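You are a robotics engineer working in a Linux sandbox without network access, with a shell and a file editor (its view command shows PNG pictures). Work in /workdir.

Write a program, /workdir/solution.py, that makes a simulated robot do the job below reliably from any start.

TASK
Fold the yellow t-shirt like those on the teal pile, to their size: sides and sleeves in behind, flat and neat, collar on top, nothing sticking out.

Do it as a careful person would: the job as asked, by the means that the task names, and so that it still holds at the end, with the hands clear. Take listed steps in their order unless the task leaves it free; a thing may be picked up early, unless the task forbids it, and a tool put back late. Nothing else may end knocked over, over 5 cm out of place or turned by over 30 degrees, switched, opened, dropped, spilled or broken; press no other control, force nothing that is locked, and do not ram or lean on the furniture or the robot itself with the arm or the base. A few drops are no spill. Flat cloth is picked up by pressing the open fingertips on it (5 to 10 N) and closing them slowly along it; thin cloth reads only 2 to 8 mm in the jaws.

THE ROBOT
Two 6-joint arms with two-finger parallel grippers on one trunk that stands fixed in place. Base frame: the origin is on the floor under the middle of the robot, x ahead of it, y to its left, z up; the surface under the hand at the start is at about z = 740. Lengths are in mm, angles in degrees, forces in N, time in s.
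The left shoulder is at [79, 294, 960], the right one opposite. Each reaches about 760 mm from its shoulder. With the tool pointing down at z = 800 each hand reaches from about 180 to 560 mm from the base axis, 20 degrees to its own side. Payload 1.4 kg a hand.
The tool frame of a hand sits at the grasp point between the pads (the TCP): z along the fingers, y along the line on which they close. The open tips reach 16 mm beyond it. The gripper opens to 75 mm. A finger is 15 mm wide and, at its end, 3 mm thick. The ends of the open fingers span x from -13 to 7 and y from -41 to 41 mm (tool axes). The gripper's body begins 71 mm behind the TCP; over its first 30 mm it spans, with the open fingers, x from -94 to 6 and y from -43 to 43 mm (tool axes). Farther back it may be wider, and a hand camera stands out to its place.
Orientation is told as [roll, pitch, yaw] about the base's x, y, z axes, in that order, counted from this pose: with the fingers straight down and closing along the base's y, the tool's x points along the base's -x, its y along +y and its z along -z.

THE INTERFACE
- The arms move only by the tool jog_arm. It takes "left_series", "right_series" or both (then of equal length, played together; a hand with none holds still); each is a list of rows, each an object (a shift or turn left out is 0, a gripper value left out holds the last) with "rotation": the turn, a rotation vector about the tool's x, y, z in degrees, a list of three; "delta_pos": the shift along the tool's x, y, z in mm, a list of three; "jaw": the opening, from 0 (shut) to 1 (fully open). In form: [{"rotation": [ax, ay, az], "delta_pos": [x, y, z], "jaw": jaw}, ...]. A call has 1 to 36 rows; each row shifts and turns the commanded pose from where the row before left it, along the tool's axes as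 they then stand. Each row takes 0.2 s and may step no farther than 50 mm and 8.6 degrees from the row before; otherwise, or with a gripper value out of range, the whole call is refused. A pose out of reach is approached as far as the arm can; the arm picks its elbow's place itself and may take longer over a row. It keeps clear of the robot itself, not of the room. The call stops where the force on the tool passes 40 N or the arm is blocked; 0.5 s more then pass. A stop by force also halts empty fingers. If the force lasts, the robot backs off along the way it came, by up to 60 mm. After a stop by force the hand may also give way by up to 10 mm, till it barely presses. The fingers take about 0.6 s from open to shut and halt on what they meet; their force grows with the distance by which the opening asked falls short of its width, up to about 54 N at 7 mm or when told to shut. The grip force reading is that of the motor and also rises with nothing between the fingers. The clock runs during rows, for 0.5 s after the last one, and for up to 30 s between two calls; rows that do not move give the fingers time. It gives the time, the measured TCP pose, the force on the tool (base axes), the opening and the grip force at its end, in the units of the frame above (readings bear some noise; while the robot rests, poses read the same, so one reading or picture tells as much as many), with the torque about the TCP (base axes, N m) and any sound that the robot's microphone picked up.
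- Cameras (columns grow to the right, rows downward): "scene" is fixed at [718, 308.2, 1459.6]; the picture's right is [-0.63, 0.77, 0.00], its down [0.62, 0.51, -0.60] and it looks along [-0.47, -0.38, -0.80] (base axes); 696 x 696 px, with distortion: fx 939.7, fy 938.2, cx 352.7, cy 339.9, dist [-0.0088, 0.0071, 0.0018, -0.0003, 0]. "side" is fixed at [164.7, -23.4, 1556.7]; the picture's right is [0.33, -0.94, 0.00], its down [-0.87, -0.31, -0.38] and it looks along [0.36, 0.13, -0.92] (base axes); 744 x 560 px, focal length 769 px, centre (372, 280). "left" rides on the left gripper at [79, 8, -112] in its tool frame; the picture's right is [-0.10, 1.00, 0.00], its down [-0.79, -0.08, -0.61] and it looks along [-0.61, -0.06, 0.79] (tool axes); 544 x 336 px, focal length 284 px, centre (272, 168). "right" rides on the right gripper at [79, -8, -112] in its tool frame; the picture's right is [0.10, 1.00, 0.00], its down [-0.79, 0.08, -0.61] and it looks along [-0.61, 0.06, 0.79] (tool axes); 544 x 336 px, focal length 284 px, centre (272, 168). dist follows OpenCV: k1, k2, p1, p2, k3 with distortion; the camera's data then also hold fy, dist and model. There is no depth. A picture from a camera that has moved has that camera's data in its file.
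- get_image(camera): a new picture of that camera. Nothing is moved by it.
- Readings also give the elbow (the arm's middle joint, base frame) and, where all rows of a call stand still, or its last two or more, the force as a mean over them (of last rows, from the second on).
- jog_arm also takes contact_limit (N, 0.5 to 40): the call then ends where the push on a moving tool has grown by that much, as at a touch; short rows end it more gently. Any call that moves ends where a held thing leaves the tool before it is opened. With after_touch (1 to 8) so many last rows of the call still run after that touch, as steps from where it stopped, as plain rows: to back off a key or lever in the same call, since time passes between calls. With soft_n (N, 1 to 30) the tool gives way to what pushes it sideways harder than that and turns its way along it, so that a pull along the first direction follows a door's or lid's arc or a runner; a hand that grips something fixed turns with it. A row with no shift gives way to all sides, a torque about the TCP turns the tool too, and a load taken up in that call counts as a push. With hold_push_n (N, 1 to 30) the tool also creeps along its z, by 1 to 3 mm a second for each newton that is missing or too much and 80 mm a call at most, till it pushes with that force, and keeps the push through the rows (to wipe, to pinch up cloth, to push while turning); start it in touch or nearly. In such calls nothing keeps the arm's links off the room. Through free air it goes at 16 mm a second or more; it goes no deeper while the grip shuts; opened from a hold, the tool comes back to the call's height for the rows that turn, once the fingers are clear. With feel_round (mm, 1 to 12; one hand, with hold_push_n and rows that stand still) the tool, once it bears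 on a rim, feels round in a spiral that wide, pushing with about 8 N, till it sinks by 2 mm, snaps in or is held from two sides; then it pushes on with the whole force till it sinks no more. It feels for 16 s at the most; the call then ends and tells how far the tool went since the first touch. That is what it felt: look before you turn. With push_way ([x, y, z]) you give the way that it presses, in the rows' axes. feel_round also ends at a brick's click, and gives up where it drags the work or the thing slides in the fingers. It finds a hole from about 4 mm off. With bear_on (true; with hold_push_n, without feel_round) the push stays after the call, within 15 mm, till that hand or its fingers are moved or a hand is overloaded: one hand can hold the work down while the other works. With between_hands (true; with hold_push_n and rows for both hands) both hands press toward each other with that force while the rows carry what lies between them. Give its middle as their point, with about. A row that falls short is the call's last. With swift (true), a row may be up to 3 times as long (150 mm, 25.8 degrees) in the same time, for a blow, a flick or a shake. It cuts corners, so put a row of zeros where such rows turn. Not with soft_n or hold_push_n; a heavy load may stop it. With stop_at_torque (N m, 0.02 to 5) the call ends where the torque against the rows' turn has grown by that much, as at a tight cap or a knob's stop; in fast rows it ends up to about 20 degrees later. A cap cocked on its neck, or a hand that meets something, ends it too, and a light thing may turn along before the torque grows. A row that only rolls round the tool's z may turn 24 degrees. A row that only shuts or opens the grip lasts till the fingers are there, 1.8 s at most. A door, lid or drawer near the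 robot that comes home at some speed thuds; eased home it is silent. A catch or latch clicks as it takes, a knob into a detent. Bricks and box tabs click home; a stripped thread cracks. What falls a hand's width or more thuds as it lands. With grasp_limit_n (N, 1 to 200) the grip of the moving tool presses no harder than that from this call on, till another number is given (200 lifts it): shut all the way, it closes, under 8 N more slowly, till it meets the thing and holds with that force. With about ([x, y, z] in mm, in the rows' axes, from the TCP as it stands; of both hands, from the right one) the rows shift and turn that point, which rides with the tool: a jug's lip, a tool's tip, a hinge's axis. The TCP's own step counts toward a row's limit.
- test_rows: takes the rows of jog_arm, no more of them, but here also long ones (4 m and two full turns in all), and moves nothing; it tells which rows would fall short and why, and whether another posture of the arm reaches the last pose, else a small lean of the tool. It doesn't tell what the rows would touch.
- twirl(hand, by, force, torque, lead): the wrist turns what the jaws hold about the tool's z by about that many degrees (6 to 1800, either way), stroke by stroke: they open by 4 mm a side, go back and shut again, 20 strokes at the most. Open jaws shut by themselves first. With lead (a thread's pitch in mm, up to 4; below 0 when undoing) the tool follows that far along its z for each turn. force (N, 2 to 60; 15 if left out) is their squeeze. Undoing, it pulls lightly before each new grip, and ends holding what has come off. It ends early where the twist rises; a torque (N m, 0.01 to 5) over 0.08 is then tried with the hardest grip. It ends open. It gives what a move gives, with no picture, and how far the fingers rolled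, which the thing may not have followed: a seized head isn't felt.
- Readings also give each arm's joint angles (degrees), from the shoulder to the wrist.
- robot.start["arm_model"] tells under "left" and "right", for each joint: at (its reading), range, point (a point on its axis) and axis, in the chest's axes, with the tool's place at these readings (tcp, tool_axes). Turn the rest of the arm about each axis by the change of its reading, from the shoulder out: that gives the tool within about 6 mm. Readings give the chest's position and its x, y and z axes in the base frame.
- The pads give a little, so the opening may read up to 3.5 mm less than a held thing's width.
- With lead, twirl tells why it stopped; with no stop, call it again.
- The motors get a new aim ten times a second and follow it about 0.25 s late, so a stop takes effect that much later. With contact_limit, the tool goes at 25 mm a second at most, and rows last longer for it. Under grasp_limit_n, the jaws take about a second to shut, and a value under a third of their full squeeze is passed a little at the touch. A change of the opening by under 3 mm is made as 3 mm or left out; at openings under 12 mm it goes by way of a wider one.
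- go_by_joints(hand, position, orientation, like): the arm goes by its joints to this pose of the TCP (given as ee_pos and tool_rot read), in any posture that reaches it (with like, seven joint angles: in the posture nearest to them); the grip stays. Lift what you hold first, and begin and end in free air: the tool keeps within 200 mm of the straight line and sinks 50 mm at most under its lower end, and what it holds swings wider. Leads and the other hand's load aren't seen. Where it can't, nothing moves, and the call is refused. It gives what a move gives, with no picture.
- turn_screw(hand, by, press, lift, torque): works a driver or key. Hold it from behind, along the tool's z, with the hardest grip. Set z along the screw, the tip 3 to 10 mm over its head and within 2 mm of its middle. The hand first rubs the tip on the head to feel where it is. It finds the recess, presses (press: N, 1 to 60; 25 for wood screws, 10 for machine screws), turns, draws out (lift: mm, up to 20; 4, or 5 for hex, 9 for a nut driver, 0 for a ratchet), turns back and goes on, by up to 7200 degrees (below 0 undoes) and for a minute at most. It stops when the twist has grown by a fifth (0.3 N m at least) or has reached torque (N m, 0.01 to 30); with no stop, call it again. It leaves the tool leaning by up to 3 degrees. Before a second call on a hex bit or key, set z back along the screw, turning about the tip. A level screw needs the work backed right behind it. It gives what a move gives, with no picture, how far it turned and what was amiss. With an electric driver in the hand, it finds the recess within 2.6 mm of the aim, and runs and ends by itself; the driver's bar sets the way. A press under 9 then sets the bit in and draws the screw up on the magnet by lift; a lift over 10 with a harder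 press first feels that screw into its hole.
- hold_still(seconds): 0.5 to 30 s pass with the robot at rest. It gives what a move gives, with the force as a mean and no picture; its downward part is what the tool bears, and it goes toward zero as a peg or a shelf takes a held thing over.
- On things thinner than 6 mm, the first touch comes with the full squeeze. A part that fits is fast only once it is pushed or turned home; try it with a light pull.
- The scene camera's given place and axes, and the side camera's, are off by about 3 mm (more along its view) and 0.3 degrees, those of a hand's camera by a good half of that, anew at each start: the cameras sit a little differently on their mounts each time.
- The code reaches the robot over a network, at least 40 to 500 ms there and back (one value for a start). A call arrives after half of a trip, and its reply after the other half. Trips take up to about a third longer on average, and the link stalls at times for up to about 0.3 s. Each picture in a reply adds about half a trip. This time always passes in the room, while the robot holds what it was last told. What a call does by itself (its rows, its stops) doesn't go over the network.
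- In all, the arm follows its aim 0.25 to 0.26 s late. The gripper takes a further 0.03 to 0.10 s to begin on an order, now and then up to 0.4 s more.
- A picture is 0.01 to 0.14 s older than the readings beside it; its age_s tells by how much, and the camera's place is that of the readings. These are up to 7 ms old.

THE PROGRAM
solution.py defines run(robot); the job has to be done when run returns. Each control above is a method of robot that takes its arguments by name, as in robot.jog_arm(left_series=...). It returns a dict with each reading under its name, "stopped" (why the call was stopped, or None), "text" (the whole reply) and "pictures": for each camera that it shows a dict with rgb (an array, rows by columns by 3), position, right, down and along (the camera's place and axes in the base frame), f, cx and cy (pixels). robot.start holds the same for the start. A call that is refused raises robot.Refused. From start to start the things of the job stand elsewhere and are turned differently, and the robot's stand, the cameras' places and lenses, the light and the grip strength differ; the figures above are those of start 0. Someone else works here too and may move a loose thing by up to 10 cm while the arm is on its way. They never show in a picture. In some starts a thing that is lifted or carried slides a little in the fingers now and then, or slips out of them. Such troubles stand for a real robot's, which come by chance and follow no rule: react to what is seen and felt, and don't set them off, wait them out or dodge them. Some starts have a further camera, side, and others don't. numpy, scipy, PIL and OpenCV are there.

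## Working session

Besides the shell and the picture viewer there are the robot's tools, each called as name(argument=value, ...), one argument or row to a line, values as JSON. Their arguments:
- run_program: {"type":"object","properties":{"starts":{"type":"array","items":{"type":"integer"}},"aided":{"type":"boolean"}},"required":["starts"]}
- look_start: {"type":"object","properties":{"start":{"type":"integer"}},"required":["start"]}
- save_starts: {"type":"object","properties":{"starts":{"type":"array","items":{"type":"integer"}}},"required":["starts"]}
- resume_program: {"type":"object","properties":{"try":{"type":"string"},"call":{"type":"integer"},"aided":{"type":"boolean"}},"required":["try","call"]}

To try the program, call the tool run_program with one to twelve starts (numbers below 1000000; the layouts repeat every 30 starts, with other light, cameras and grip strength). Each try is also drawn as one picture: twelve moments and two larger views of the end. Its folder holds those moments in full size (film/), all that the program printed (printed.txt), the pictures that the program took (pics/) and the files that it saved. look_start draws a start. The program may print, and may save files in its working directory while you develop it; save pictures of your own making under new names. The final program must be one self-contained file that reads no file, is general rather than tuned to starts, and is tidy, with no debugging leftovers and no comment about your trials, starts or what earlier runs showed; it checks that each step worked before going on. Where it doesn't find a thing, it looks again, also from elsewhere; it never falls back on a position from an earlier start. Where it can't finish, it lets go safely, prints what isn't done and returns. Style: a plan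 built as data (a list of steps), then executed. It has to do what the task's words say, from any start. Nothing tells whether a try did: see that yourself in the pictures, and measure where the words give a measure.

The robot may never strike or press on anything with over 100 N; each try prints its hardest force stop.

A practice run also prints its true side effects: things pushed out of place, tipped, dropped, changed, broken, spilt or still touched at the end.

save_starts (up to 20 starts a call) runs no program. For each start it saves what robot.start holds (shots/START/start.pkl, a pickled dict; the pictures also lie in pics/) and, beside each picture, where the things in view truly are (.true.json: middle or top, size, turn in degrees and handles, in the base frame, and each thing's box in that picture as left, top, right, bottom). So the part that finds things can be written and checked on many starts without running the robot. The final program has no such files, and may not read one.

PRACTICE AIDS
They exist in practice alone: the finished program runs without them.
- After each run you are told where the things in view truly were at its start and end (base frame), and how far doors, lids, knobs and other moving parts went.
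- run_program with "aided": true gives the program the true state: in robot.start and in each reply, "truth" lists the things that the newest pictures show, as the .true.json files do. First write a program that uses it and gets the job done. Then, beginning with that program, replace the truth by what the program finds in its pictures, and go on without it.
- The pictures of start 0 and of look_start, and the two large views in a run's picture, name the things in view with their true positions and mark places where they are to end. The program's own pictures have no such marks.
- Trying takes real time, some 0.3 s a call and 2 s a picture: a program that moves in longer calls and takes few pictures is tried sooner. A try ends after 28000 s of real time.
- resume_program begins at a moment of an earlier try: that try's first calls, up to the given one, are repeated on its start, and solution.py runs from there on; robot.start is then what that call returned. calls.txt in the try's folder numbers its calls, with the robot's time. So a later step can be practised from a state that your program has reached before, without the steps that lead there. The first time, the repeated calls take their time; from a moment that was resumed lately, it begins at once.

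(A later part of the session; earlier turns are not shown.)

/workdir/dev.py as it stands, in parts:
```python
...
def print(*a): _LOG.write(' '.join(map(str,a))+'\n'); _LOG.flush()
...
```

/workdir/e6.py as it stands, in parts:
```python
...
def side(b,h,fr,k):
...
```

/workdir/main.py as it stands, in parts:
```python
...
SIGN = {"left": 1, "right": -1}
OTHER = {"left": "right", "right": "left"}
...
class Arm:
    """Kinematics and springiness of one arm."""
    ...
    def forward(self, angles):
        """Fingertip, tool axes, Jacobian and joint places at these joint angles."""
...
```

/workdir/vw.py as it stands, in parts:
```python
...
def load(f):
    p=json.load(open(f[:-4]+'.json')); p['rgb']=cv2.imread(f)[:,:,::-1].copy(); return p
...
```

View /workdir/runs/026_start16/film.png

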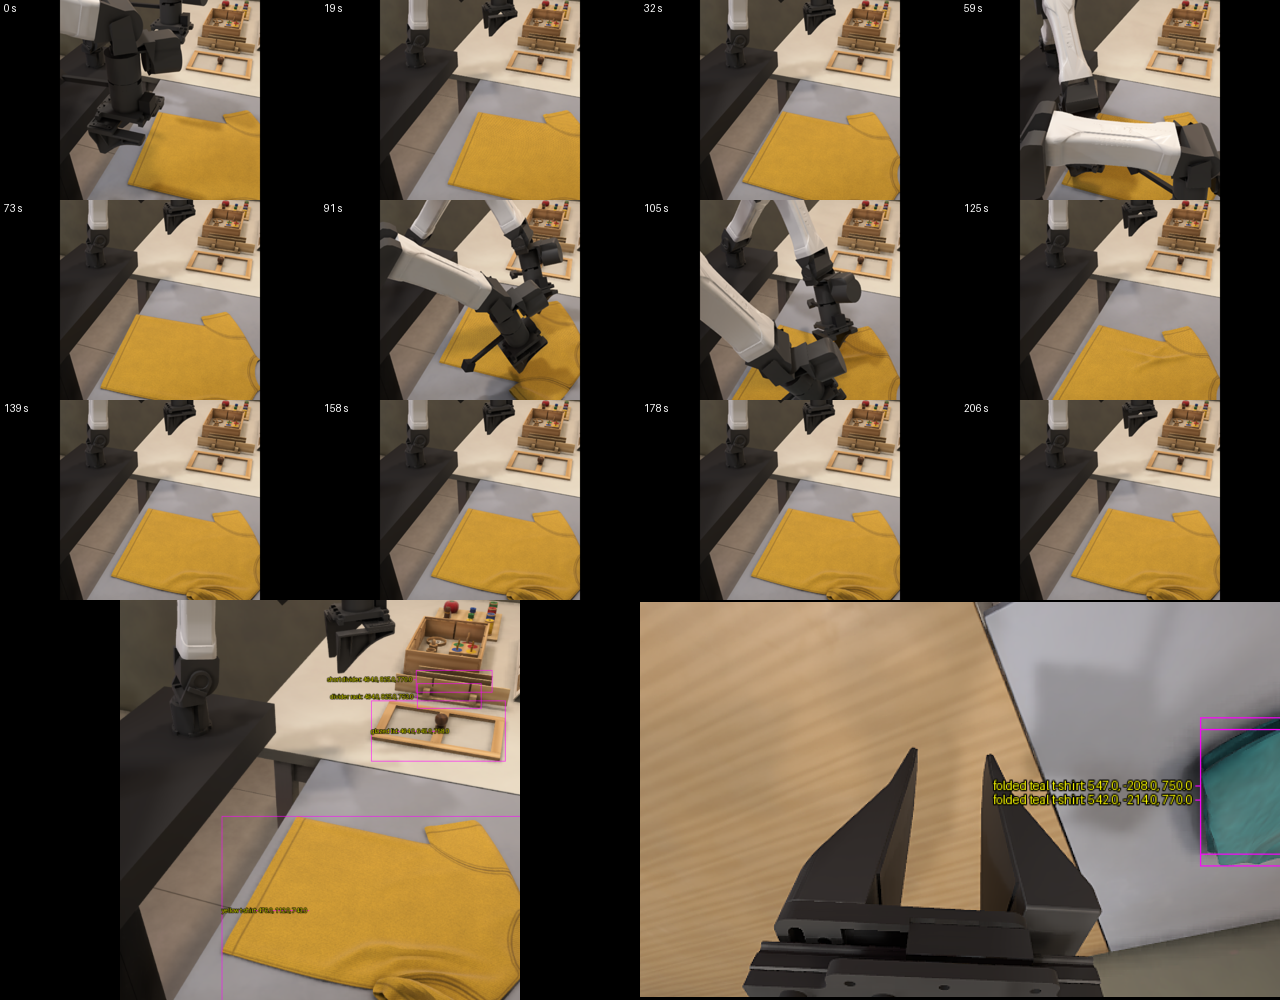

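```bash
cd /workdir && sed -n 1,45p runs/026_start0/log.txt | cut -c1-200; grep -E 'LOOK|SLID|PINCHED' runs/026_start0/log.txt | cut -c1-200; ls runs/026_start16/pics | head -40; ls runs/026_start0/film
```

```text
VAR {'noside': 1}
[1 3s t=2.6] park:294 l cmd=[270.0, 480.0, 930.0] tip=[270.2, 476.8, 929.1] rot=[-0.0, 0.0, 30.0] F=[0.0, -0.0, -1.0] w=74.9 g=0.0
[1 3s t=2.6] park:294 r cmd=[270.0, -480.0, 930.0] tip=[267.9, -480.2, 930.7] rot=[-0.0, -0.0, -30.0] F=[-4.0, 3.0, -2.0] w=74.9 g=0.0
[3 6s t=6.5] look:468 l cmd=[430.0, 240.0, 990.0] tip=[430.1, 239.7, 990.8] rot=[1.0, -0.0, -85.0] F=[-2.0, 1.0, -2.0] w=74.9 g=0.1
[5 10s t=10.7] park:294 l cmd=[270.0, 480.0, 930.0] tip=[272.2, 478.1, 932.4] rot=[-0.0, 0.0, 30.0] F=[-3.0, -3.0, -1.0] w=74.9 g=0.1
[5 10s t=10.7] park:294 r cmd=[270.0, -480.0, 930.0] tip=[267.7, -480.8, 930.7] rot=[-0.0, -0.0, -30.0] F=[-1.0, 1.0, -1.0] w=74.9 g=0.1
[6] TRUTH top 748.0 c [558.0, 68.0, 742.0] [[360.0, -92.0, 742.0], [346.0, 209.0, 742.0], [648.0, 303.0, 743.0], [670.0, -157.0, 743.0]] [738.0, 77.0, 742.0]
[6] LOOK () [352.0, 58.0] 1.7 seen 0.93 like 0.983 L [148, 150, 188, 229, 149] R [151, 150, 191, 229, 146] s -5 397 rect [403.0, 472.0]
[7 16s t=14.7] slide:699 l cmd=[455.0, 166.0, 783.0] tip=[456.7, 166.0, 786.5] rot=[0.0, -28.0, -44.0] F=[-0.0, 1.0, 2.0] w=36.0 g=0.1
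[7 16s t=14.7] slide:699 r cmd=[461.0, -44.0, 783.0] tip=[459.8, -45.8, 783.8] rot=[-0.0, -28.0, 47.0] F=[-3.0, -3.0, -0.0] w=36.0 g=0.1
[9 20s t=16.2] touch:282 l cmd=[455.0, 166.0, 745.0] tip=[455.5, 166.2, 748.4] rot=[0.0, -28.0, -44.0] F=[1.0, -0.0, 1.0] w=36.0 g=0.0
[9 20s t=16.2] touch:282 r cmd=[461.0, -44.0, 745.0] tip=[464.6, -42.3, 752.0] rot=[-0.0, -29.0, 47.0] F=[0.0, -0.0, 2.0] w=36.0 g=0.0
[10 35s t=19.3] slide:705 l cmd=[351.0, 158.0, 736.0] tip=[368.4, 152.1, 746.7] rot=[1.0, -28.0, -46.0] F=[3.0, -0.0, 2.0] w=36.0 g=0.1
[10 35s t=19.3] slide:705 r cmd=[350.0, -69.0, 737.0] tip=[372.1, -54.8, 751.8] rot=[-0.0, -30.0, 45.0] F=[3.0, 1.0, 5.0] w=36.0 g=0.1
[11 44s t=21.1] slide:706 l cmd=[368.0, 152.0, 777.0] tip=[366.2, 152.7, 771.7] rot=[0.0, -28.0, -45.0] F=[-0.0, 0.0, -1.0] w=36.0 g=0.1
[11 44s t=21.1] slide:706 r cmd=[372.0, -55.0, 782.0] tip=[371.9, -56.5, 777.8] rot=[-0.0, -28.0, 45.0] F=[-0.0, 0.0, -1.0] w=36.0 g=0.0
SLID to [270.0, 48.0] 0.0
[12 47s t=24.1] park:294 l cmd=[270.0, 480.0, 930.0] tip=[269.8, 477.5, 928.3] rot=[-0.0, -0.0, 29.0] F=[-3.0, -2.0, -2.0] w=36.0 g=0.1
[12 47s t=24.1] park:294 r cmd=[270.0, -480.0, 930.0] tip=[271.4, -478.3, 928.0] rot=[0.0, -0.0, -30.0] F=[-4.0, 4.0, -2.0] w=36.0 g=0.1
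[14 51s t=28.0] look:468 l cmd=[430.0, 240.0, 990.0] tip=[429.1, 239.7, 991.3] rot=[1.0, -0.0, -85.0] F=[-7.0, 3.0, -4.0] w=74.9 g=0.1
[16 53s t=32.3] park:294 l cmd=[270.0, 480.0, 930.0] tip=[270.5, 479.9, 932.2] rot=[0.0, -0.0, 29.0] F=[1.0, 1.0, 1.0] w=74.9 g=0.1
[16 53s t=32.3] park:294 r cmd=[270.0, -480.0, 930.0] tip=[271.8, -479.0, 928.2] rot=[0.0, -0.0, -30.0] F=[-2.0, 1.0, -2.0] w=36.0 g=0.0
[17] TRUTH top 747.0 c [471.0, 54.0, 742.0] [[272.0, -102.0, 742.0], [263.0, 198.0, 742.0], [565.0, 288.0, 743.0], [580.0, -172.0, 743.0]] [651.0, 60.0, 742.0]
[17] LOOK () [266.0, 48.0] 1.0 seen 0.99 like 0.973 L [148, 149, 194, 230, 155] R [151, 150, 193, 234, 148] s -4 401 rect [407.0, 472.0]
[18 57s t=36.0] pinch:562 l cmd=[288.0, -0.0, 865.0] tip=[288.3, 2.7, 864.2] rot=[-0.0, -0.0, 1.0] F=[-4.0, 4.0, -1.0] w=40.1 g=0.0
[18 57s t=36.0] pinch:562 r cmd=[554.0, -253.0, 865.0] tip=[552.2, -254.6, 864.0] rot=[0.0, -10.0, -32.0] F=[-10.0, -1.0, -3.0] w=38.9 g=0.0
[19 57s t=37.4] set_down:529 l cmd=[288.0, -90.0, 757.0] tip=[285.6, -89.8, 758.6] rot=[0.0, 0.0, 1.0] F=[-0.0, 2.0, 0.0] w=40.1 g=0.0
[19 57s t=37.4] set_down:529 r cmd=[554.0, -163.0, 761.0] tip=[555.9, -160.3, 764.0] rot=[0.0, -10.0, -31.0] F=[0.0, -0.0, 1.0] w=38.9 g=0.0
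[21] OFFSET right 0 [-9.0, -11.0] tip [556.0, -160.0, 764.0]
[22] OFFSET left 0 [-0.0, 4.0] tip [286.0, -90.0, 759.0]
[23 61s t=39.0] set_down:538 l cmd=[291.0, -94.0, 757.0] tip=[289.6, -93.4, 758.5] rot=[-0.0, 0.0, 1.0] F=[-5.0, 8.0, 1.0] w=40.1 g=0.1
[23 61s t=39.0] set_down:538 r cmd=[561.0, -154.0, 761.0] tip=[559.4, -153.7, 759.0] rot=[0.0, -10.0, -31.0] F=[-10.0, -3.0, 0.0] w=38.9 g=0.0
[24 65s t=40.0] touch:282 l cmd=[291.0, -94.0, 738.0] tip=[290.5, -95.2, 742.4] rot=[-0.0, 0.0, 1.0] F=[-4.0, 6.0, 2.0] w=40.1 g=0.0
[24 65s t=40.0] touch:282 r cmd=[561.0, -154.0, 740.0] tip=[562.8, -153.1, 746.1] rot=[0.0, -10.0, -32.0] F=[9.0, 2.0, 3.0] w=38.9 g=0.0
[25] OFFSET right 0 [-10.0, -11.0] tip [563.0, -153.0, 746.0]
[26] OFFSET left 0 [-2.0, 2.0] tip [291.0, -95.0, 742.0]
[27 97s t=44.3] pinch:567 l cmd=[285.0, -63.0, 717.0] tip=[289.7, -82.4, 741.3] rot=[-1.0, -0.0, 1.0] F=[-1.0, 1.0, 6.0] w=2.4 g=53.9
[27 97s t=44.3] pinch:567 r cmd=[553.0, -145.0, 710.0] tip=[576.4, -141.3, 749.7] rot=[1.0, -11.0, -32.0] F=[-34.0, -11.0, 15.0] w=3.1 g=36.3
[28 112s t=46.0] pinch:568 l cmd=[290.0, -82.0, 740.0] tip=[283.1, -81.3, 746.3] rot=[-0.0, 1.0, 1.0] F=[1.0, -2.0, -1.0] w=2.4 g=54.0
[28 112s t=46.0] pinch:568 r cmd=[576.0, -141.0, 749.0] tip=[554.1, -150.7, 746.3] rot=[-2.0, -7.0, -32.0] F=[-10.0, -3.0, 1.0] w=3.1 g=36.0
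  !! stopped in row 3 (right hand): the force on the tool passed its limit at 40 N (the readings are from after the stop) (forearm on the other arm); the commanded pose is now the measured one
Could not fold the right side in: stopped in row 3 (right hand): the force on the tool passed its limit at 40 N (the readings are from after the stop) (forearm on the other arm); the commanded pose is
[29 120s t=47.0] let_go:302 l cmd=[283.0, -81.0, 746.0] tip=[283.5, -81.3, 746.3] rot=[-0.0, 1.0, 1.0] F=[0.0, -1.0, 0.0] w=30.2 g=0.1
[29 120s t=47.0] let_go:302 r cmd=[554.0, -151.0, 746.0] tip=[558.0, -149.8, 746.9] rot=[-2.0, -8.0, -32.0] F=[-1.0, -1.0, 0.0] w=30.2 g=0.1
[30 130s t=50.9] park:294 l cmd=[270.0, 480.0, 930.0] tip=[270.7, 479.6, 926.5] rot=[-1.0, -0.0, 30.0] F=[-3.0, -3.0, -2.0] w=30.2 g=0.1
[6] LOOK () [352.0, 58.0] 1.7 seen 0.93 like 0.983 L [148, 150, 188, 229, 149] R [151, 150, 191, 229, 146] s -5 397 rect [403.0, 472.0]
SLID to [270.0, 48.0] 0.0
[17] LOOK () [266.0, 48.0] 1.0 seen 0.99 like 0.973 L [148, 149, 194, 230, 155] R [151, 150, 193, 234, 148] s -4 401 rect [407.0, 472.0]
[35] LOOK () [259.0, 44.0] -1.3 seen 0.96 like 0.959 L [143, 147, 189, 230, 149] R [138, 150, 193, 225, 136] s -4 394 rect [400.0, 456.0]
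PINCHED [('right', 3.4, 37.4), ('left', 2.6, 54.3)]
[55] LOOK ('right',) [257.0, 34.0] -1.0 seen 0.97 like 0.965 L [145, 150, 193, 235, 147] R [86, 82, 84, 89, 91] s -3 395 rect [399.0, 328.0]
SLID to [266.0, -8.0] 0.0
[63] LOOK ('right',) [268.0, -9.0] 0.7 seen 0.93 like 0.967 L [148, 150, 193, 229, 146] R [84, 83, 84, 90, 92] s 0 391 rect [393.0, 329.0]
PINCHED [('left', 3.8, 40.7), ('right', 3.4, 34.3)]
[80] LOOK ('left', 'right') [264.0, -2.0] 0.0 seen 0.95 like 0.948 L [76, 82, 83, 82, 81] R [84, 81, 82, 85, 86] s -2 392 rect [396.0, 172.0]
PINCHED [('left', 3.1, 54.4), ('right', 2.6, 54.1)]
[97] LOOK ('left', 'right', 'collar') [247.0, -4.0] 1.0 seen 0.93 like 0.925 L [87, 87, 86, 84] R [86, 85, 87, 90] s 0 198 rect [200.0, 179.0]
SLID to [285.0, 0.0] 0.0
[105] LOOK ('left', 'right', 'collar') [286.0, 8.0] -2.3 seen 0.91 like 0.914 L [84, 88, 87, 86] R [82, 83, 87, 88] s 4 199 rect [198.0, 178.0]
[114] LOOK ('left', 'right', 'collar') [286.0, 10.0] -4.3 seen 0.94 like 0.943 L [85, 88, 89, 90] R [85, 85, 89, 91] s 6 198 rect [194.0, 182.0]
000_left.json
000_left.png
000_right.json
000_right.png
000_scene.json
000_scene.png
000_side.json
000_side.png
002_scene.json
002_scene.png
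004_left.json
004_left.png
008_right.json
008_right.png
011_side.json
011_side.png
013_scene.json
013_scene.png
019_scene.json
019_scene.png
021_left.json
021_left.png
024_side.json
024_side.png
027_scene.json
027_scene.png
028_right.json
028_right.png
029_left.json
029_left.png
032_right.json
032_right.png
033_left.json
033_left.png
036_right.json
036_right.png
037_left.json
037_left.png
043_scene.json
043_scene.png
00_0s.png
01_15s.png
02_37s.png
03_51s.png
04_64s.png
05_82s.png
06_94s.png
07_116s.png
08_136s.png
09_158s.png
10_175s.png
11_194s.png
```

```bash
cd /workdir && python3 wd.py 026; python3 sm.py 026 2 | cut -c1-200 | head -80; cat both.sh; cat fin.py
```

```text
026 0   lr[160 162 162 165 167] t34 c[167 172 178 181] 182x198 t38 p[167 171 176 182] 185x195 t31 d16 cuffs-31,-44 hem313 neck300 {noside:1}
026 1   lr[168 170 166 172 171] t26 c[171 172 181 189] 190x197 t38 p[168 173 182 193] 196x200 t30 d19 cuffs-24,-30 hem307 neck291 {noside:1}
026 2   lr[171 164 161 159 159] t29 c[161 166 175 176] 181x189 t38 p[162 170 179 187] 187x192 t31 d20 cuffs-25,-61 hem294 neck304 {noside:1}
026 6   lr[165 172 171 172 172] t28 c[172 177 185 173] 186x194 t42 p[174 179 186 187] 188x191 t29 d14 cuffs-13,-34 hem304 neck312 
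026 7   lr[169 167 163 168 171] t23 c[168 171 172 172] 173x199 t35 p[169 170 173 176] 177x201 t29 d6 cuffs-36,-48 hem320 neck300 {shove:{1:(50,-70),3:(0,25)}}
026 8   lr[167 173 171 170 168] t28 c[177 180 179 182] 184x200 t38 p[177 180 180 187] 187x202 t28 d13 cuffs-20,-40 hem314 neck293 {shove:{2:(-10,12),5:(30,0)}}
026 9   lr[166 155  92  39   0] t33 c[158 167 171 174] 175x205 t35 p[121 165 169 175] 177x203 t29 d131 cuffs-53,-59 hem314 neck297 
026 10  lr[176 180 180 181 183] t31 c[185 188 194 192] 196x189 t41 p[183 189 193 199] 201x191 t30 d15 cuffs2,-30 hem306 neck306 
026 12  lr[172 166 162 165 165] t27 c[170 176 180 179] 182x192 t35 p[171 178 182 185] 187x196 t28 d18 cuffs-30,-44 hem308 neck300 
runs/026_start16 -
026 19  lr[175 173 170 168 169] t25 c[178 182 185 185] 186x199 t35 p[178 181 185 188] 189x199 t28 d17 cuffs-28,-41 hem316 neck304 
026 21  lr[169 167 163  92  27] t26 c[166 169 172 178] 178x195 t50 p[165 171 181 186] 186x196 t28 d84 cuffs-39,-43 hem308 neck297 
0 {noside=1} :[352,58]1.7 slid :[266,48]1.0 <!! stopped in row 3 (right hand): the force on the tool passed its limit at 40 N (the read> <Could not fold the right side in: stopped in row 3 (right hand
    lr:[264,-2]0.0 k0.948 L[76,82,83,82,81] R[84,81,82,85,86] [396,172] top774 P3.1/2.6 
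    lrc:[247,-4]1.0 k0.925 L[87,87,86,84] R[86,85,87,90] [200,179] top778 slid 
    lrc:[286,8]-2.3 k0.914 L[84,88,87,86] R[82,83,87,88] [198,178] top773 
    lrc:[286,10]-4.3 k0.943 L[85,88,89,90] R[85,85,89,91] [194,182] top771 <The shirt is folded to about 194 x 182 mm.>
1 {noside=1} :[305,14]-7.0 slid :[271,6]1.3 P3.2/2.3 r:[268,-4]2.3 P3.2/2.3 
    lr:[261,3]2.3 k0.967 L[83,85,81,89,85] R[82,85,83,85,87] [397,179] top766 P3.2/3.2 
    lrc:[242,6]-0.7 k0.901 L[90,94,98,96] R[85,93,95,100] [193,198] top778 slid 
    lrc:[284,-6]3.0 k0.921 L[89,91,97,96] R[83,90,94,99] [195,196] top774 
    lrc:[282,-3]2.3 k0.933 L[90,91,95,94] R[85,91,96,98] [195,194] top770 <The shirt is folded to about 195 x 194 mm.>
2 {noside=1} :[268,-129]21.3 slid :[267,3]0.7 P3.2/3.2 r:[267,2]2.0 P3.6/2.9 
    lr:[262,20]1.3 k0.956 L[84,85,84,84,75] R[87,83,81,76,85] [401,176] top769 P4.0/2.9 
    lrc:[244,16]4.7 k0.930 L[89,89,96,99] R[89,89,91,92] [188,193] top778 slid 
    lrc:[284,5]-1.7 k0.927 L[86,86,92,98] R[87,87,90,91] [190,192] top776 
    lrc:[282,1]0.7 k0.929 L[86,88,94,92] R[87,86,90,94] [190,195] top771 <The shirt is folded to about 190 x 195 mm.>
6 None :[291,122]1.7 slid :[269,14]-1.3 P2.4/2.7 r:[266,10]-1.0 slid r:[263,-2]-1.0 P2.7/3.5 
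    lr:[258,6]0.0 k0.963 L[80,86,86,86,85] R[84,85,84,86,86] [391,172] top768 P3.0/3.0 
    lrc:[231,13]-5.0 k0.945 L[87,89,93,82] R[86,87,92,86] [193,186] top782 slid 
    lrc:[290,-9]3.0 k0.938 L[85,88,91,82] R[83,86,93,83] [192,185] top775 
    lrc:[286,-6]3.0 k0.945 L[86,89,92,89] R[85,88,93,88] [190,187] top769 <The shirt is folded to about 190 x 187 mm.>
7 {shove={1=(50, -70), 3=(0, 25)}} :[221,108]0.7 <SHOVED> <Could not lay the shirt ready for its right side: the shirt has been moved> :[221,108]0.7 slid :[273,10]-1.7 <SHOVED> <Could not lay the shir
    lr:[265,12]-1.3 k0.950 L[87,82,79,85,87] R[82,84,83,83,83] [390,173] top763 P3.1/3.1 
    lrc:[248,12]-0.3 k0.917 L[84,85,87,86] R[85,84,85,85] [199,173] top775 slid 
    lrc:[289,-1]1.7 k0.914 L[82,85,87,86] R[84,83,84,86] [197,174] top772 
    lrc:[286,-2]3.0 k0.930 L[82,85,87,87] R[85,85,85,87] [200,177] top769 <The shirt is folded to about 200 x 177 mm.>
8 {shove={2=(-10, 12), 5=(30, 0)}} :[237,98]-11.3 slid :[270,21]-1.7 <SHOVED> <Could not lay the shirt ready for its right side: the shirt has been moved> :[270,21]-1.7 P2.8/3.2 r:[263,8]-0.7 slid r:[
    lr:[259,10]-1.0 k0.964 L[84,86,85,86,86] R[81,86,87,83,83] [390,173] top768 P3.2/2.8 
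    lrc:[240,7]1.7 k0.955 L[86,89,90,90] R[91,90,89,89] [200,183] top778 slid 
    lrc:[286,7]-2.7 k0.946 L[85,89,89,91] R[88,88,88,91] [199,185] top777 
    lrc:[282,5]-3.0 k0.957 L[86,90,91,93] R[90,89,89,93] [201,187] top768 <The shirt is folded to about 201 x 187 mm.>
9 None :[188,122]-1.0 slid :[275,9]-2.0 P2.4/3.1 r:[271,6]-2.7 P3.9/3.1 
    lr:[268,10]-3.7 k0.944 L[83,80,80,81,89] R[83,75,81,100,85] [400,195] top773 P1.9/2.0 
    lrc:[228,20]-8.3 k0.912 L[78,83,86,86] R[78,81,85,88] [204,177] top775 slid 
    lrc:[286,2]-4.7 k0.908 L[84,86,87,87] R[88,82,82,88] [205,179] top773 
    lrc:[284,1]-5.0 k0.921 L[82,86,86,87] R[86,87,83,90] [203,178] top769 <The shirt is folded to about 203 x 178 mm.>
10 None :[297,-51]0.3 slid :[270,9]-0.3 P3.4/3.1 r:[266,2]0.3 P2.6/2.9 
    lr:[263,13]1.3 k0.931 L[87,89,90,92,93] R[88,90,90,88,88] [389,184] top771 P3.6/2.9 
    lrc:[248,10]4.0 k0.910 L[91,94,101,87] R[93,93,94,93] [188,196] top781 slid 
    lrc:[285,3]-1.3 k0.921 L[89,93,99,86] R[92,91,92,93] [188,194] top780 
    lrc:[284,2]0.3 k0.916 L[92,95,99,100] R[92,93,93,98] [191,201] top770 <The shirt is folded to about 191 x 201 mm.>
12 None :[253,42]0.3 slid :[270,11]-0.7 P3.0/3.9 r:[268,5]-0.3 P2.5/2.3 
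    lr:[262,12]0.3 k0.949 L[86,84,80,83,84] R[84,82,81,81,79] [392,173] top767 P3.0/3.0 
    lrc:[243,15]-2.0 k0.927 L[80,88,90,88] R[86,87,90,88] [191,181] top775 slid 
    lrc:[286,-1]1.3 k0.922 L[80,87,90,90] R[85,86,89,90] [191,181] top774 
    lrc:[284,-3]2.0 k0.937 L[82,89,92,92] R[85,87,89,93] [196,186] top768 <The shirt is folded to about 196 x 186 mm.>
16 {noside=1} :[324,89]3.3 slid :[263,76]0.3 <Could not fold the right side in: the shirt is not where it was seen> :[257,53]4.0 slid :[273,147]1.0 slid :[267,-3]1.3 slid :[276,99]0.7 <!! right hand o
19 None :[216,81]15.3 slid :[272,44]-1.3 P3.2/3.8 r:[267,37]-1.0 slid r:[262,-5]0.3 P1.9/3.0 
    lr:[257,9]-0.7 k0.960 L[85,86,85,84,85] R[88,87,85,84,83] [389,175] top765 P3.5/3.5 
    lrc:[237,11]-0.3 k0.959 L[87,91,93,89] R[90,90,92,93] [199,186] top775 slid 
    lrc:[292,-12]4.3 k0.953 L[84,89,92,91] R[89,87,90,92] [198,185] top770 
    lrc:[287,-13]4.7 k0.958 L[87,91,94,94] R[91,89,90,93] [198,188] top768 <The shirt is folded to about 198 x 188 mm.>
21 None :[264,-57]12.3 slid :[273,5]0.0 P3.0/3.0 r:[271,-1]0.3 P3.6/2.9 
    lr:[264,9]1.0 k0.968 L[85,82,77,86,85] R[82,85,85,86,87] [399,177] top766 P2.4/3.7 
    lrc:[243,0]5.3 k0.896 L[76,83,87,89] R[88,85,86,88] [194,178] top790 slid 
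    lrc:[285,8]-2.3 k0.889 L[73,80,86,89] R[83,83,86,90] [194,179] top787 
    lrc:[282,3]-2.0 k0.923 L[77,84,90,92] R[85,85,90,92] [196,186] top768 <The shirt is folded to about 196 x 186 mm.>
python3 st.py $1 lr; cp view/z.png view/z1.png; python3 st.py $1 lrc $2; python3 -c "
import cv2,numpy as np
a=cv2.imread('view/z1.png'); b=cv2.imread('view/z.png')
a=np.hstack([a[:420],a[420:]]); a=cv2.resize(a,(1800,int(420*1800/a.shape[1])),interpolation=cv2.INTER_AREA)
cv2.imwrite('view/z.png',np.vstack([a,b]))"
import sys,glob,re,numpy as np,cv2
from ms import tile
# last fixed picture of every run
rs=sorted(glob.glob('runs/'+sys.argv[1]+'*'),key=lambda r:int(re.search(r'start(\d+)',r)[1])); w=int(sys.argv[2]) if len(sys.argv)>2 else 300
T=[tile(sorted(glob.glob(r+'/pics/*side.png'))[-1],w,(215,505,-145,145),()) for r in rs]
while len(T)%6: T.append(T[0]*0)
cv2.imwrite('view/z.png',np.vstack([np.hstack(T[i:i+6]) for i in range(0,len(T),6)])[:,:,::-1])
```

```bash
cd /workdir && python3 fin.py 026 300 && cp view/z.png view/fin026.png && python3 -c "
import cv2,numpy as np
r='runs/026_start16/pics/'
ims=[cv2.imread(r+n) for n in ('004_left.png','008_right.png','021_left.png','028_right.png')]
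a=np.vstack([np.hstack(ims[:2]),np.hstack(ims[2:])])
b=cv2.imread(r+'011_side.png'); b=cv2.resize(b,(int(b.shape[1]*a.shape[0]/b.shape[0]),a.shape[0]))
cv2.imwrite('view/z2.png',np.hstack([a,b]))
"
```

```text
(no output)
```

View /workdir/view/fin026.png

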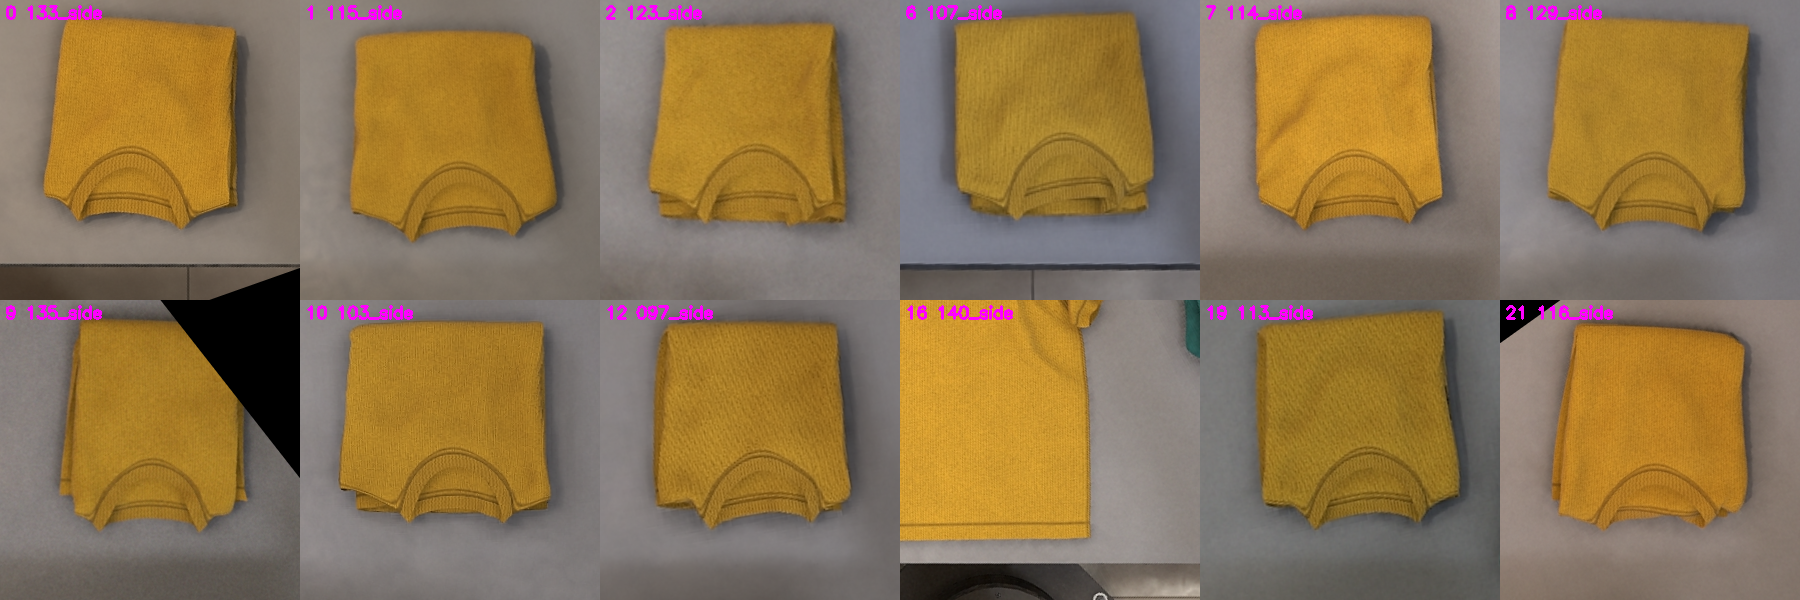

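View /workdir/view/z2.png

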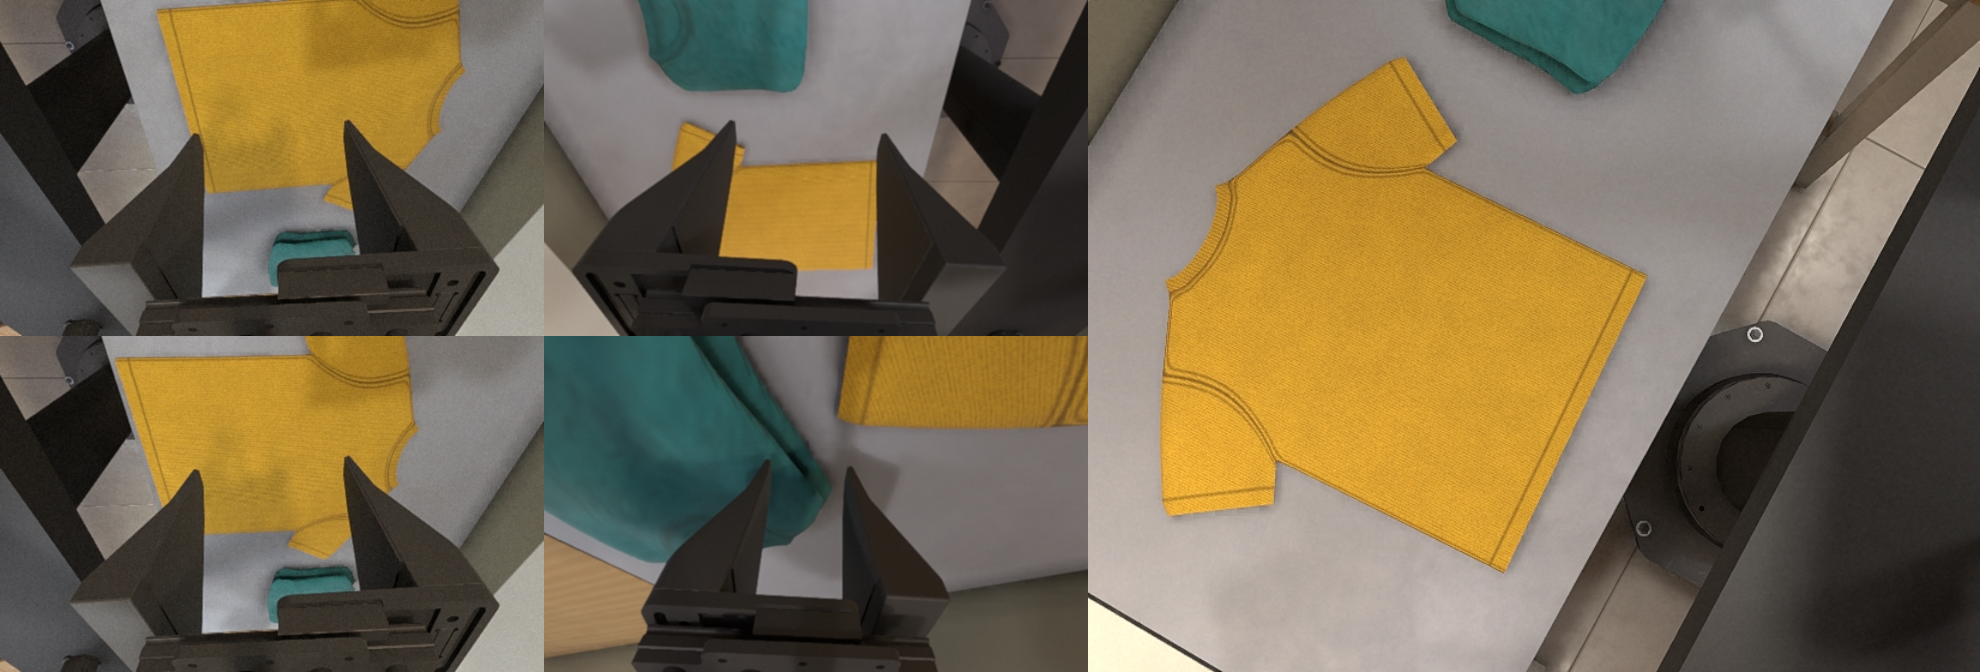

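```bash
cd /workdir && ls runs/026_start0/pics | grep png | sed -n 1,24p | tr '\n' ' '; python3 - <<'E'
import pickle,glob,re,numpy as np
import main as M
rows=[]
for d in sorted(glob.glob('runs/02[0-6]_*')):
    try: rec=pickle.load(open(d+'/rec.pkl','rb'))
    except Exception: continue
    k=0
    for i,(n,name,r) in enumerate(rec):
        if name in('pinch',) and r['left_gripper_width']<12 and r['right_gripper_width']<12 and (rec[i-1][1]!='pinch'):
            L=np.array(r['left_ee_pos']);R=np.array(r['right_ee_pos'])
            if abs(L[0]-R[0])>150:
                far='left' if L[0]>R[0] else 'right'; near=M.OTHER[far]; s=M.SIGN[far]
                rows.append((d[5:],far[0],r[far+'_ee_pos'][0],s*r[far+'_ee_pos'][1],r[near+'_ee_pos'][0],s*r[near+'_ee_pos'][1],r[far+'_wrist_force'],r[near+'_wrist_force'],r[far+'_joint angles'][3]))
rows.sort(key=lambda x:-np.linalg.norm(x[6]))
for x in rows[:25]: print(x)
print(len(rows))
A=np.array([x[2:6] for x in rows]); print(np.percentile(A[:,1]-A[:,3],[0,5,25,50,75,100]))
rows.sort(key=lambda x:x[3]-x[5])
for x in rows[:15]: print(round(x[3]-x[5]),x)
E
```

```text
000_left.png 000_right.png 000_scene.png 000_side.png 002_scene.png 004_left.png 007_side.png 009_scene.png 015_scene.png 017_left.png 020_side.png 024_scene.png 025_right.png 026_left.png 029_right.png 030_left.png 037_scene.png 039_left.png 042_side.png 046_scene.png 047_right.png 048_left.png 051_right.png 052_left.png ('026_start0', 'r', 573.7, 140.0, 289.6, 82.1, [-34.1, -10.7, 15.0], [-0.6, 0.6, 6.5], 23.2)
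('022_start25', 'r', 573.8, 202.1, 282.4, 130.2, [-18.5, -7.1, 3.9], [2.1, -3.1, 18.4], 30.4)
('024_start25', 'r', 576.0, 197.8, 284.5, 131.3, [-16.5, -5.8, 4.4], [-3.0, 3.9, 15.1], 30.8)
('025_start25', 'r', 571.9, 201.3, 279.8, 125.2, [-12.9, -5.7, 5.6], [2.1, -3.9, 15.9], 29.8)
('023_start25', 'r', 575.2, 202.4, 287.6, 133.5, [-11.1, -5.2, 6.2], [1.2, -1.9, 12.2], 31.4)
('021_start25', 'r', 576.1, 194.7, 284.7, 131.9, [9.1, -1.7, 7.6], [2.8, -4.6, 8.3], 30.8)
('025_start5', 'r', 572.9, 191.6, 288.6, 141.9, [7.5, 0.2, 8.6], [1.3, -3.8, 8.9], 32.8)
('026_start12', 'r', 555.2, 192.1, 285.5, 117.8, [-3.3, -2.1, 9.8], [1.4, -3.3, 9.8], 49.1)
('023_start23', 'r', 555.1, 197.9, 282.1, 150.2, [-5.3, -2.0, 8.9], [-2.3, 1.9, 7.0], 46.9)
('021_start25', 'l', 559.1, 189.1, 280.5, 142.3, [5.1, 0.2, 9.1], [1.5, 3.7, 8.3], 41.7)
('022_start14', 'r', 552.3, 194.3, 283.5, 130.8, [-3.0, -2.0, 9.6], [1.1, -3.1, 7.9], 50.0)
('021_start27', 'l', 551.5, 196.8, 281.0, 155.6, [-4.0, 2.2, 9.0], [0.6, 2.2, 9.5], 51.6)
('024_start15', 'r', 553.1, 192.4, 290.4, 121.2, [-3.0, -1.7, 9.3], [1.1, -2.2, 7.8], 48.3)
('025_start27', 'l', 548.9, 194.7, 275.0, 148.0, [-3.7, 1.6, 9.0], [2.1, 3.0, 8.7], 51.5)
('025_start14', 'r', 553.3, 192.8, 282.0, 131.7, [-3.1, -2.1, 9.1], [1.2, -3.4, 8.1], 49.4)
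('022_start17', 'l', 535.5, 197.5, 282.8, 118.4, [-3.4, 2.7, 8.8], [1.2, 2.8, 7.0], 59.6)
('022_start17', 'r', 548.6, 195.1, 290.1, 106.9, [-3.0, -2.0, 9.1], [0.6, -2.9, 8.0], 52.1)
('026_start21', 'l', 554.4, 201.2, 284.1, 131.2, [-3.8, 1.3, 8.9], [1.8, 2.9, 8.9], 47.9)
('020_start17', 'r', 549.0, 195.7, 292.3, 112.5, [-3.5, -2.2, 8.8], [0.7, -3.1, 8.0], 51.9)
('022_start14', 'l', 553.0, 197.3, 280.8, 130.0, [-2.4, 2.0, 9.2], [1.4, 3.2, 8.7], 49.3)
('025_start4', 'l', 553.4, 201.1, 291.1, 130.4, [-3.2, 1.6, 9.0], [1.4, 3.7, 8.4], 50.5)
('023_start4', 'l', 548.6, 204.1, 287.1, 124.0, [-2.9, 1.6, 9.1], [0.9, 3.4, 8.5], 53.3)
('021_start23', 'l', 554.7, 194.5, 279.9, 109.0, [3.5, 0.0, 9.0], [0.9, 3.1, 9.2], 47.6)
('023_start14', 'r', 553.4, 192.6, 285.0, 132.8, [-3.3, -2.2, 8.8], [1.0, -3.3, 8.1], 48.6)
('022_start15', 'r', 550.2, 191.5, 287.0, 119.3, [-3.4, -1.4, 8.9], [1.2, -2.7, 7.9], 50.0)
172
[ 37.3    46.855  64.575  72.5    78.95  104.3  ]
37 ('025_start25', 'l', 566.7, 194.2, 288.9, 156.9, [-2.9, 1.2, 8.2], [2.1, 3.6, 8.5], 35.9)
40 ('022_start25', 'l', 564.7, 186.4, 285.4, 146.1, [-3.6, 1.6, 7.6], [1.9, 3.4, 7.9], 34.8)
41 ('021_start27', 'l', 551.5, 196.8, 281.0, 155.6, [-4.0, 2.2, 9.0], [0.6, 2.2, 9.5], 51.6)
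44 ('023_start25', 'l', 559.7, 191.4, 284.7, 147.5, [-3.1, 1.4, 7.5], [2.2, 3.6, 8.8], 41.4)
45 ('021_start23', 'r', 556.5, 196.3, 284.9, 151.7, [2.3, -0.5, 8.1], [3.9, -7.0, 8.6], 43.9)
45 ('026_start1', 'r', 560.7, 191.2, 285.7, 146.1, [-3.5, -3.2, 8.1], [2.4, -2.9, 8.0], 40.9)
46 ('022_start27', 'l', 548.5, 197.3, 280.1, 151.3, [-3.5, 1.4, 7.8], [0.6, 3.3, 8.6], 50.6)
47 ('025_start27', 'l', 548.9, 194.7, 275.0, 148.0, [-3.7, 1.6, 9.0], [2.1, 3.0, 8.7], 51.5)
47 ('021_start25', 'l', 559.1, 189.1, 280.5, 142.3, [5.1, 0.2, 9.1], [1.5, 3.7, 8.3], 41.7)
47 ('025_start23', 'r', 557.5, 195.9, 282.6, 149.0, [2.6, -0.9, 8.1], [1.8, -3.8, 8.7], 43.6)
47 ('024_start5', 'r', 569.0, 193.2, 288.5, 145.8, [-2.8, -2.6, 8.3], [1.1, -3.9, 8.1], 35.8)
48 ('023_start27', 'l', 550.4, 194.6, 279.9, 147.0, [0.2, 1.5, 8.5], [2.1, 2.7, 8.1], 49.9)
48 ('024_start23', 'r', 556.5, 196.2, 281.9, 148.5, [-3.6, -1.4, 8.1], [0.5, -2.4, 7.5], 46.1)
48 ('023_start23', 'r', 555.1, 197.9, 282.1, 150.2, [-5.3, -2.0, 8.9], [-2.3, 1.9, 7.0], 46.9)
48 ('020_start5', 'r', 569.3, 192.3, 284.9, 143.9, [-2.2, -2.3, 8.1], [-1.6, 0.3, 8.3], 36.4)
```

View /workdir/runs/026_start0/film/02_37s.png

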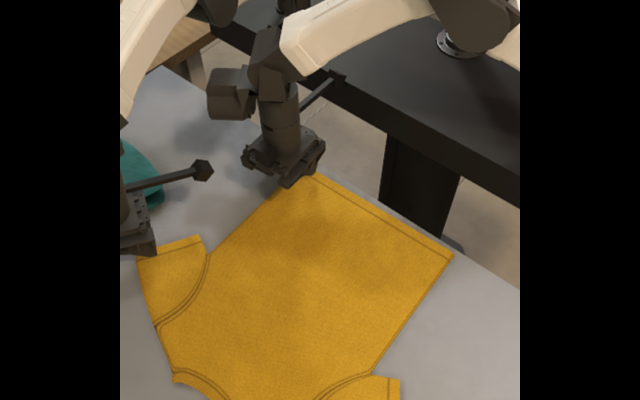

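```bash
cd /workdir && cat > clr.py <<'E'
import pickle,glob,re,numpy as np
import main as M
def arms(d):
    i=int(re.search(r'start(\d+)',d)[1])
    try: st=pickle.load(open(f'shots/{i}/start.pkl','rb'))
    except Exception: st=pickle.load(open(f'shots/{i%30}/start.pkl','rb'))
    ch=np.array(st['chest position'])
    return {h:M.Arm(st['arm_model'][h],ch) for h in M.HANDS}
def chain(A,r,h):
    tip,tool,_,j=A[h].forward(np.array(r[h+'_joint angles'])[M.Arm.JOINTS])
    return np.vstack([j,tip]),tool
if __name__=='__main__':
    np.set_printoptions(precision=0,suppress=True,linewidth=200)
    for d in ['runs/026_start0','runs/022_start25','runs/021_start25','runs/025_start5','runs/026_start12','runs/026_start1']:
        A=arms(d); rec=pickle.load(open(d+'/rec.pkl','rb'))
        for i,(n,name,r) in enumerate(rec):
            if name=='pinch' and r['left_gripper_width']<12 and r['right_gripper_width']<12 and rec[i-1][1]!='pinch':
                print(d,n)
                for h in M.HANDS: print(' ',h,chain(A,r,h)[0].tolist().__repr__()[:0],*[p for p in chain(A,r,h)[0]],r[h+'_wrist_force'])
                break
E
python3 clr.py; python3 - <<'E'
import cv2,numpy as np
a=cv2.imread('/workdir/runs/026_start0/pics/024_scene.png')
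import glob
fs=sorted(glob.glob('/workdir/runs/026_start12/pics/*side.png'))
print(fs[:8])
b=cv2.imread(fs[4]); b=cv2.resize(b,(int(b.shape[1]*a.shape[0]/b.shape[0]),a.shape[0]))
cv2.imwrite('/workdir/view/z.png',np.hstack([a,b]))
E
```

```text
runs/026_start0 27
  left  [ 60. 300. 919.] [ 72. 284. 960.] [ 200.  106. 1108.] [332. -78. 998.] [ 356. -111.  924.] [333. -79. 888.] [290. -82. 741.] [-0.6, 0.6, 6.5]
  right  [  60. -300.  919.] [  79. -295.  960.] [ 329. -223. 1007.] [ 571. -154. 1010.] [ 619. -140.  943.] [ 588. -153.  902.] [ 577. -142.  750.] [-34.1, -10.7, 15.0]
runs/022_start25 21
  left  [ 60. 300. 919.] [ 70. 283. 960.] [ 202.   77. 1059.] [ 333. -131. 1002.] [ 354. -163.  927.] [ 331. -130.  893.] [ 282. -130.  747.] [2.1, -3.1, 18.4]
  right  [  60. -300.  919.] [  80. -297.  960.] [ 333. -254. 1021.] [ 581. -213. 1007.] [ 628. -205.  938.] [ 593. -215.  899.] [ 576. -204.  747.] [-18.5, -7.1, 3.9]
runs/021_start25 21
  left  [ 60. 300. 919.] [ 70. 283. 960.] [ 201.   78. 1064.] [ 332. -129. 1003.] [ 353. -162.  929.] [ 331. -129.  894.] [ 285. -132.  748.] [2.8, -4.6, 8.3]
  right  [  60. -300.  919.] [  80. -296.  960.] [ 333. -251. 1020.] [ 580. -207. 1004.] [ 628. -199.  935.] [ 594. -208.  895.] [ 578. -196.  743.] [9.1, -1.7, 7.6]
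runs/025_start5 21
  left  [ 60. 300. 919.] [ 71. 283. 960.] [ 199.   75. 1060.] [ 328. -134. 1002.] [ 350. -170.  929.] [ 330. -137.  893.] [ 289. -143.  745.] [1.3, -3.8, 8.9]
  right  [  60. -300.  919.] [  80. -296.  960.] [ 331. -248. 1024.] [ 578. -201. 1003.] [ 625. -192.  934.] [ 592. -203.  894.] [ 575. -193.  742.] [7.5, 0.2, 8.6]
runs/026_start12 21
  left  [ 60. 300. 919.] [ 71. 283. 960.] [ 199.   85. 1079.] [ 329. -117. 1001.] [ 350. -150.  928.] [ 329. -117.  892.] [ 286. -118.  745.] [1.4, -3.3, 9.8]
  right  [  60. -300.  919.] [  80. -296.  960.] [ 320. -249. 1059.] [ 561. -203. 1001.] [ 608. -194.  932.] [ 574. -204.  893.] [ 557. -194.  741.] [-3.3, -2.1, 9.8]
runs/026_start1 27
  left  [ 60. 300. 919.] [ 71. 283. 960.] [ 197.   74. 1061.] [ 326. -136. 1007.] [ 348. -173.  935.] [ 328. -140.  898.] [ 287. -147.  751.] [2.4, -2.9, 8.0]
  right  [  60. -300.  919.] [  80. -296.  960.] [ 326. -247. 1042.] [ 570. -199. 1002.] [ 616. -190.  933.] [ 582. -201.  894.] [ 563. -192.  742.] [-3.5, -3.2, 8.1]
['/workdir/runs/026_start12/pics/000_side.png', '/workdir/runs/026_start12/pics/002_side.png', '/workdir/runs/026_start12/pics/005_side.png', '/workdir/runs/026_start12/pics/012_side.png', '/workdir/runs/026_start12/pics/017_side.png', '/workdir/runs/026_start12/pics/033_side.png', '/workdir/runs/026_start12/pics/038_side.png', '/workdir/runs/026_start12/pics/054_side.png']
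```

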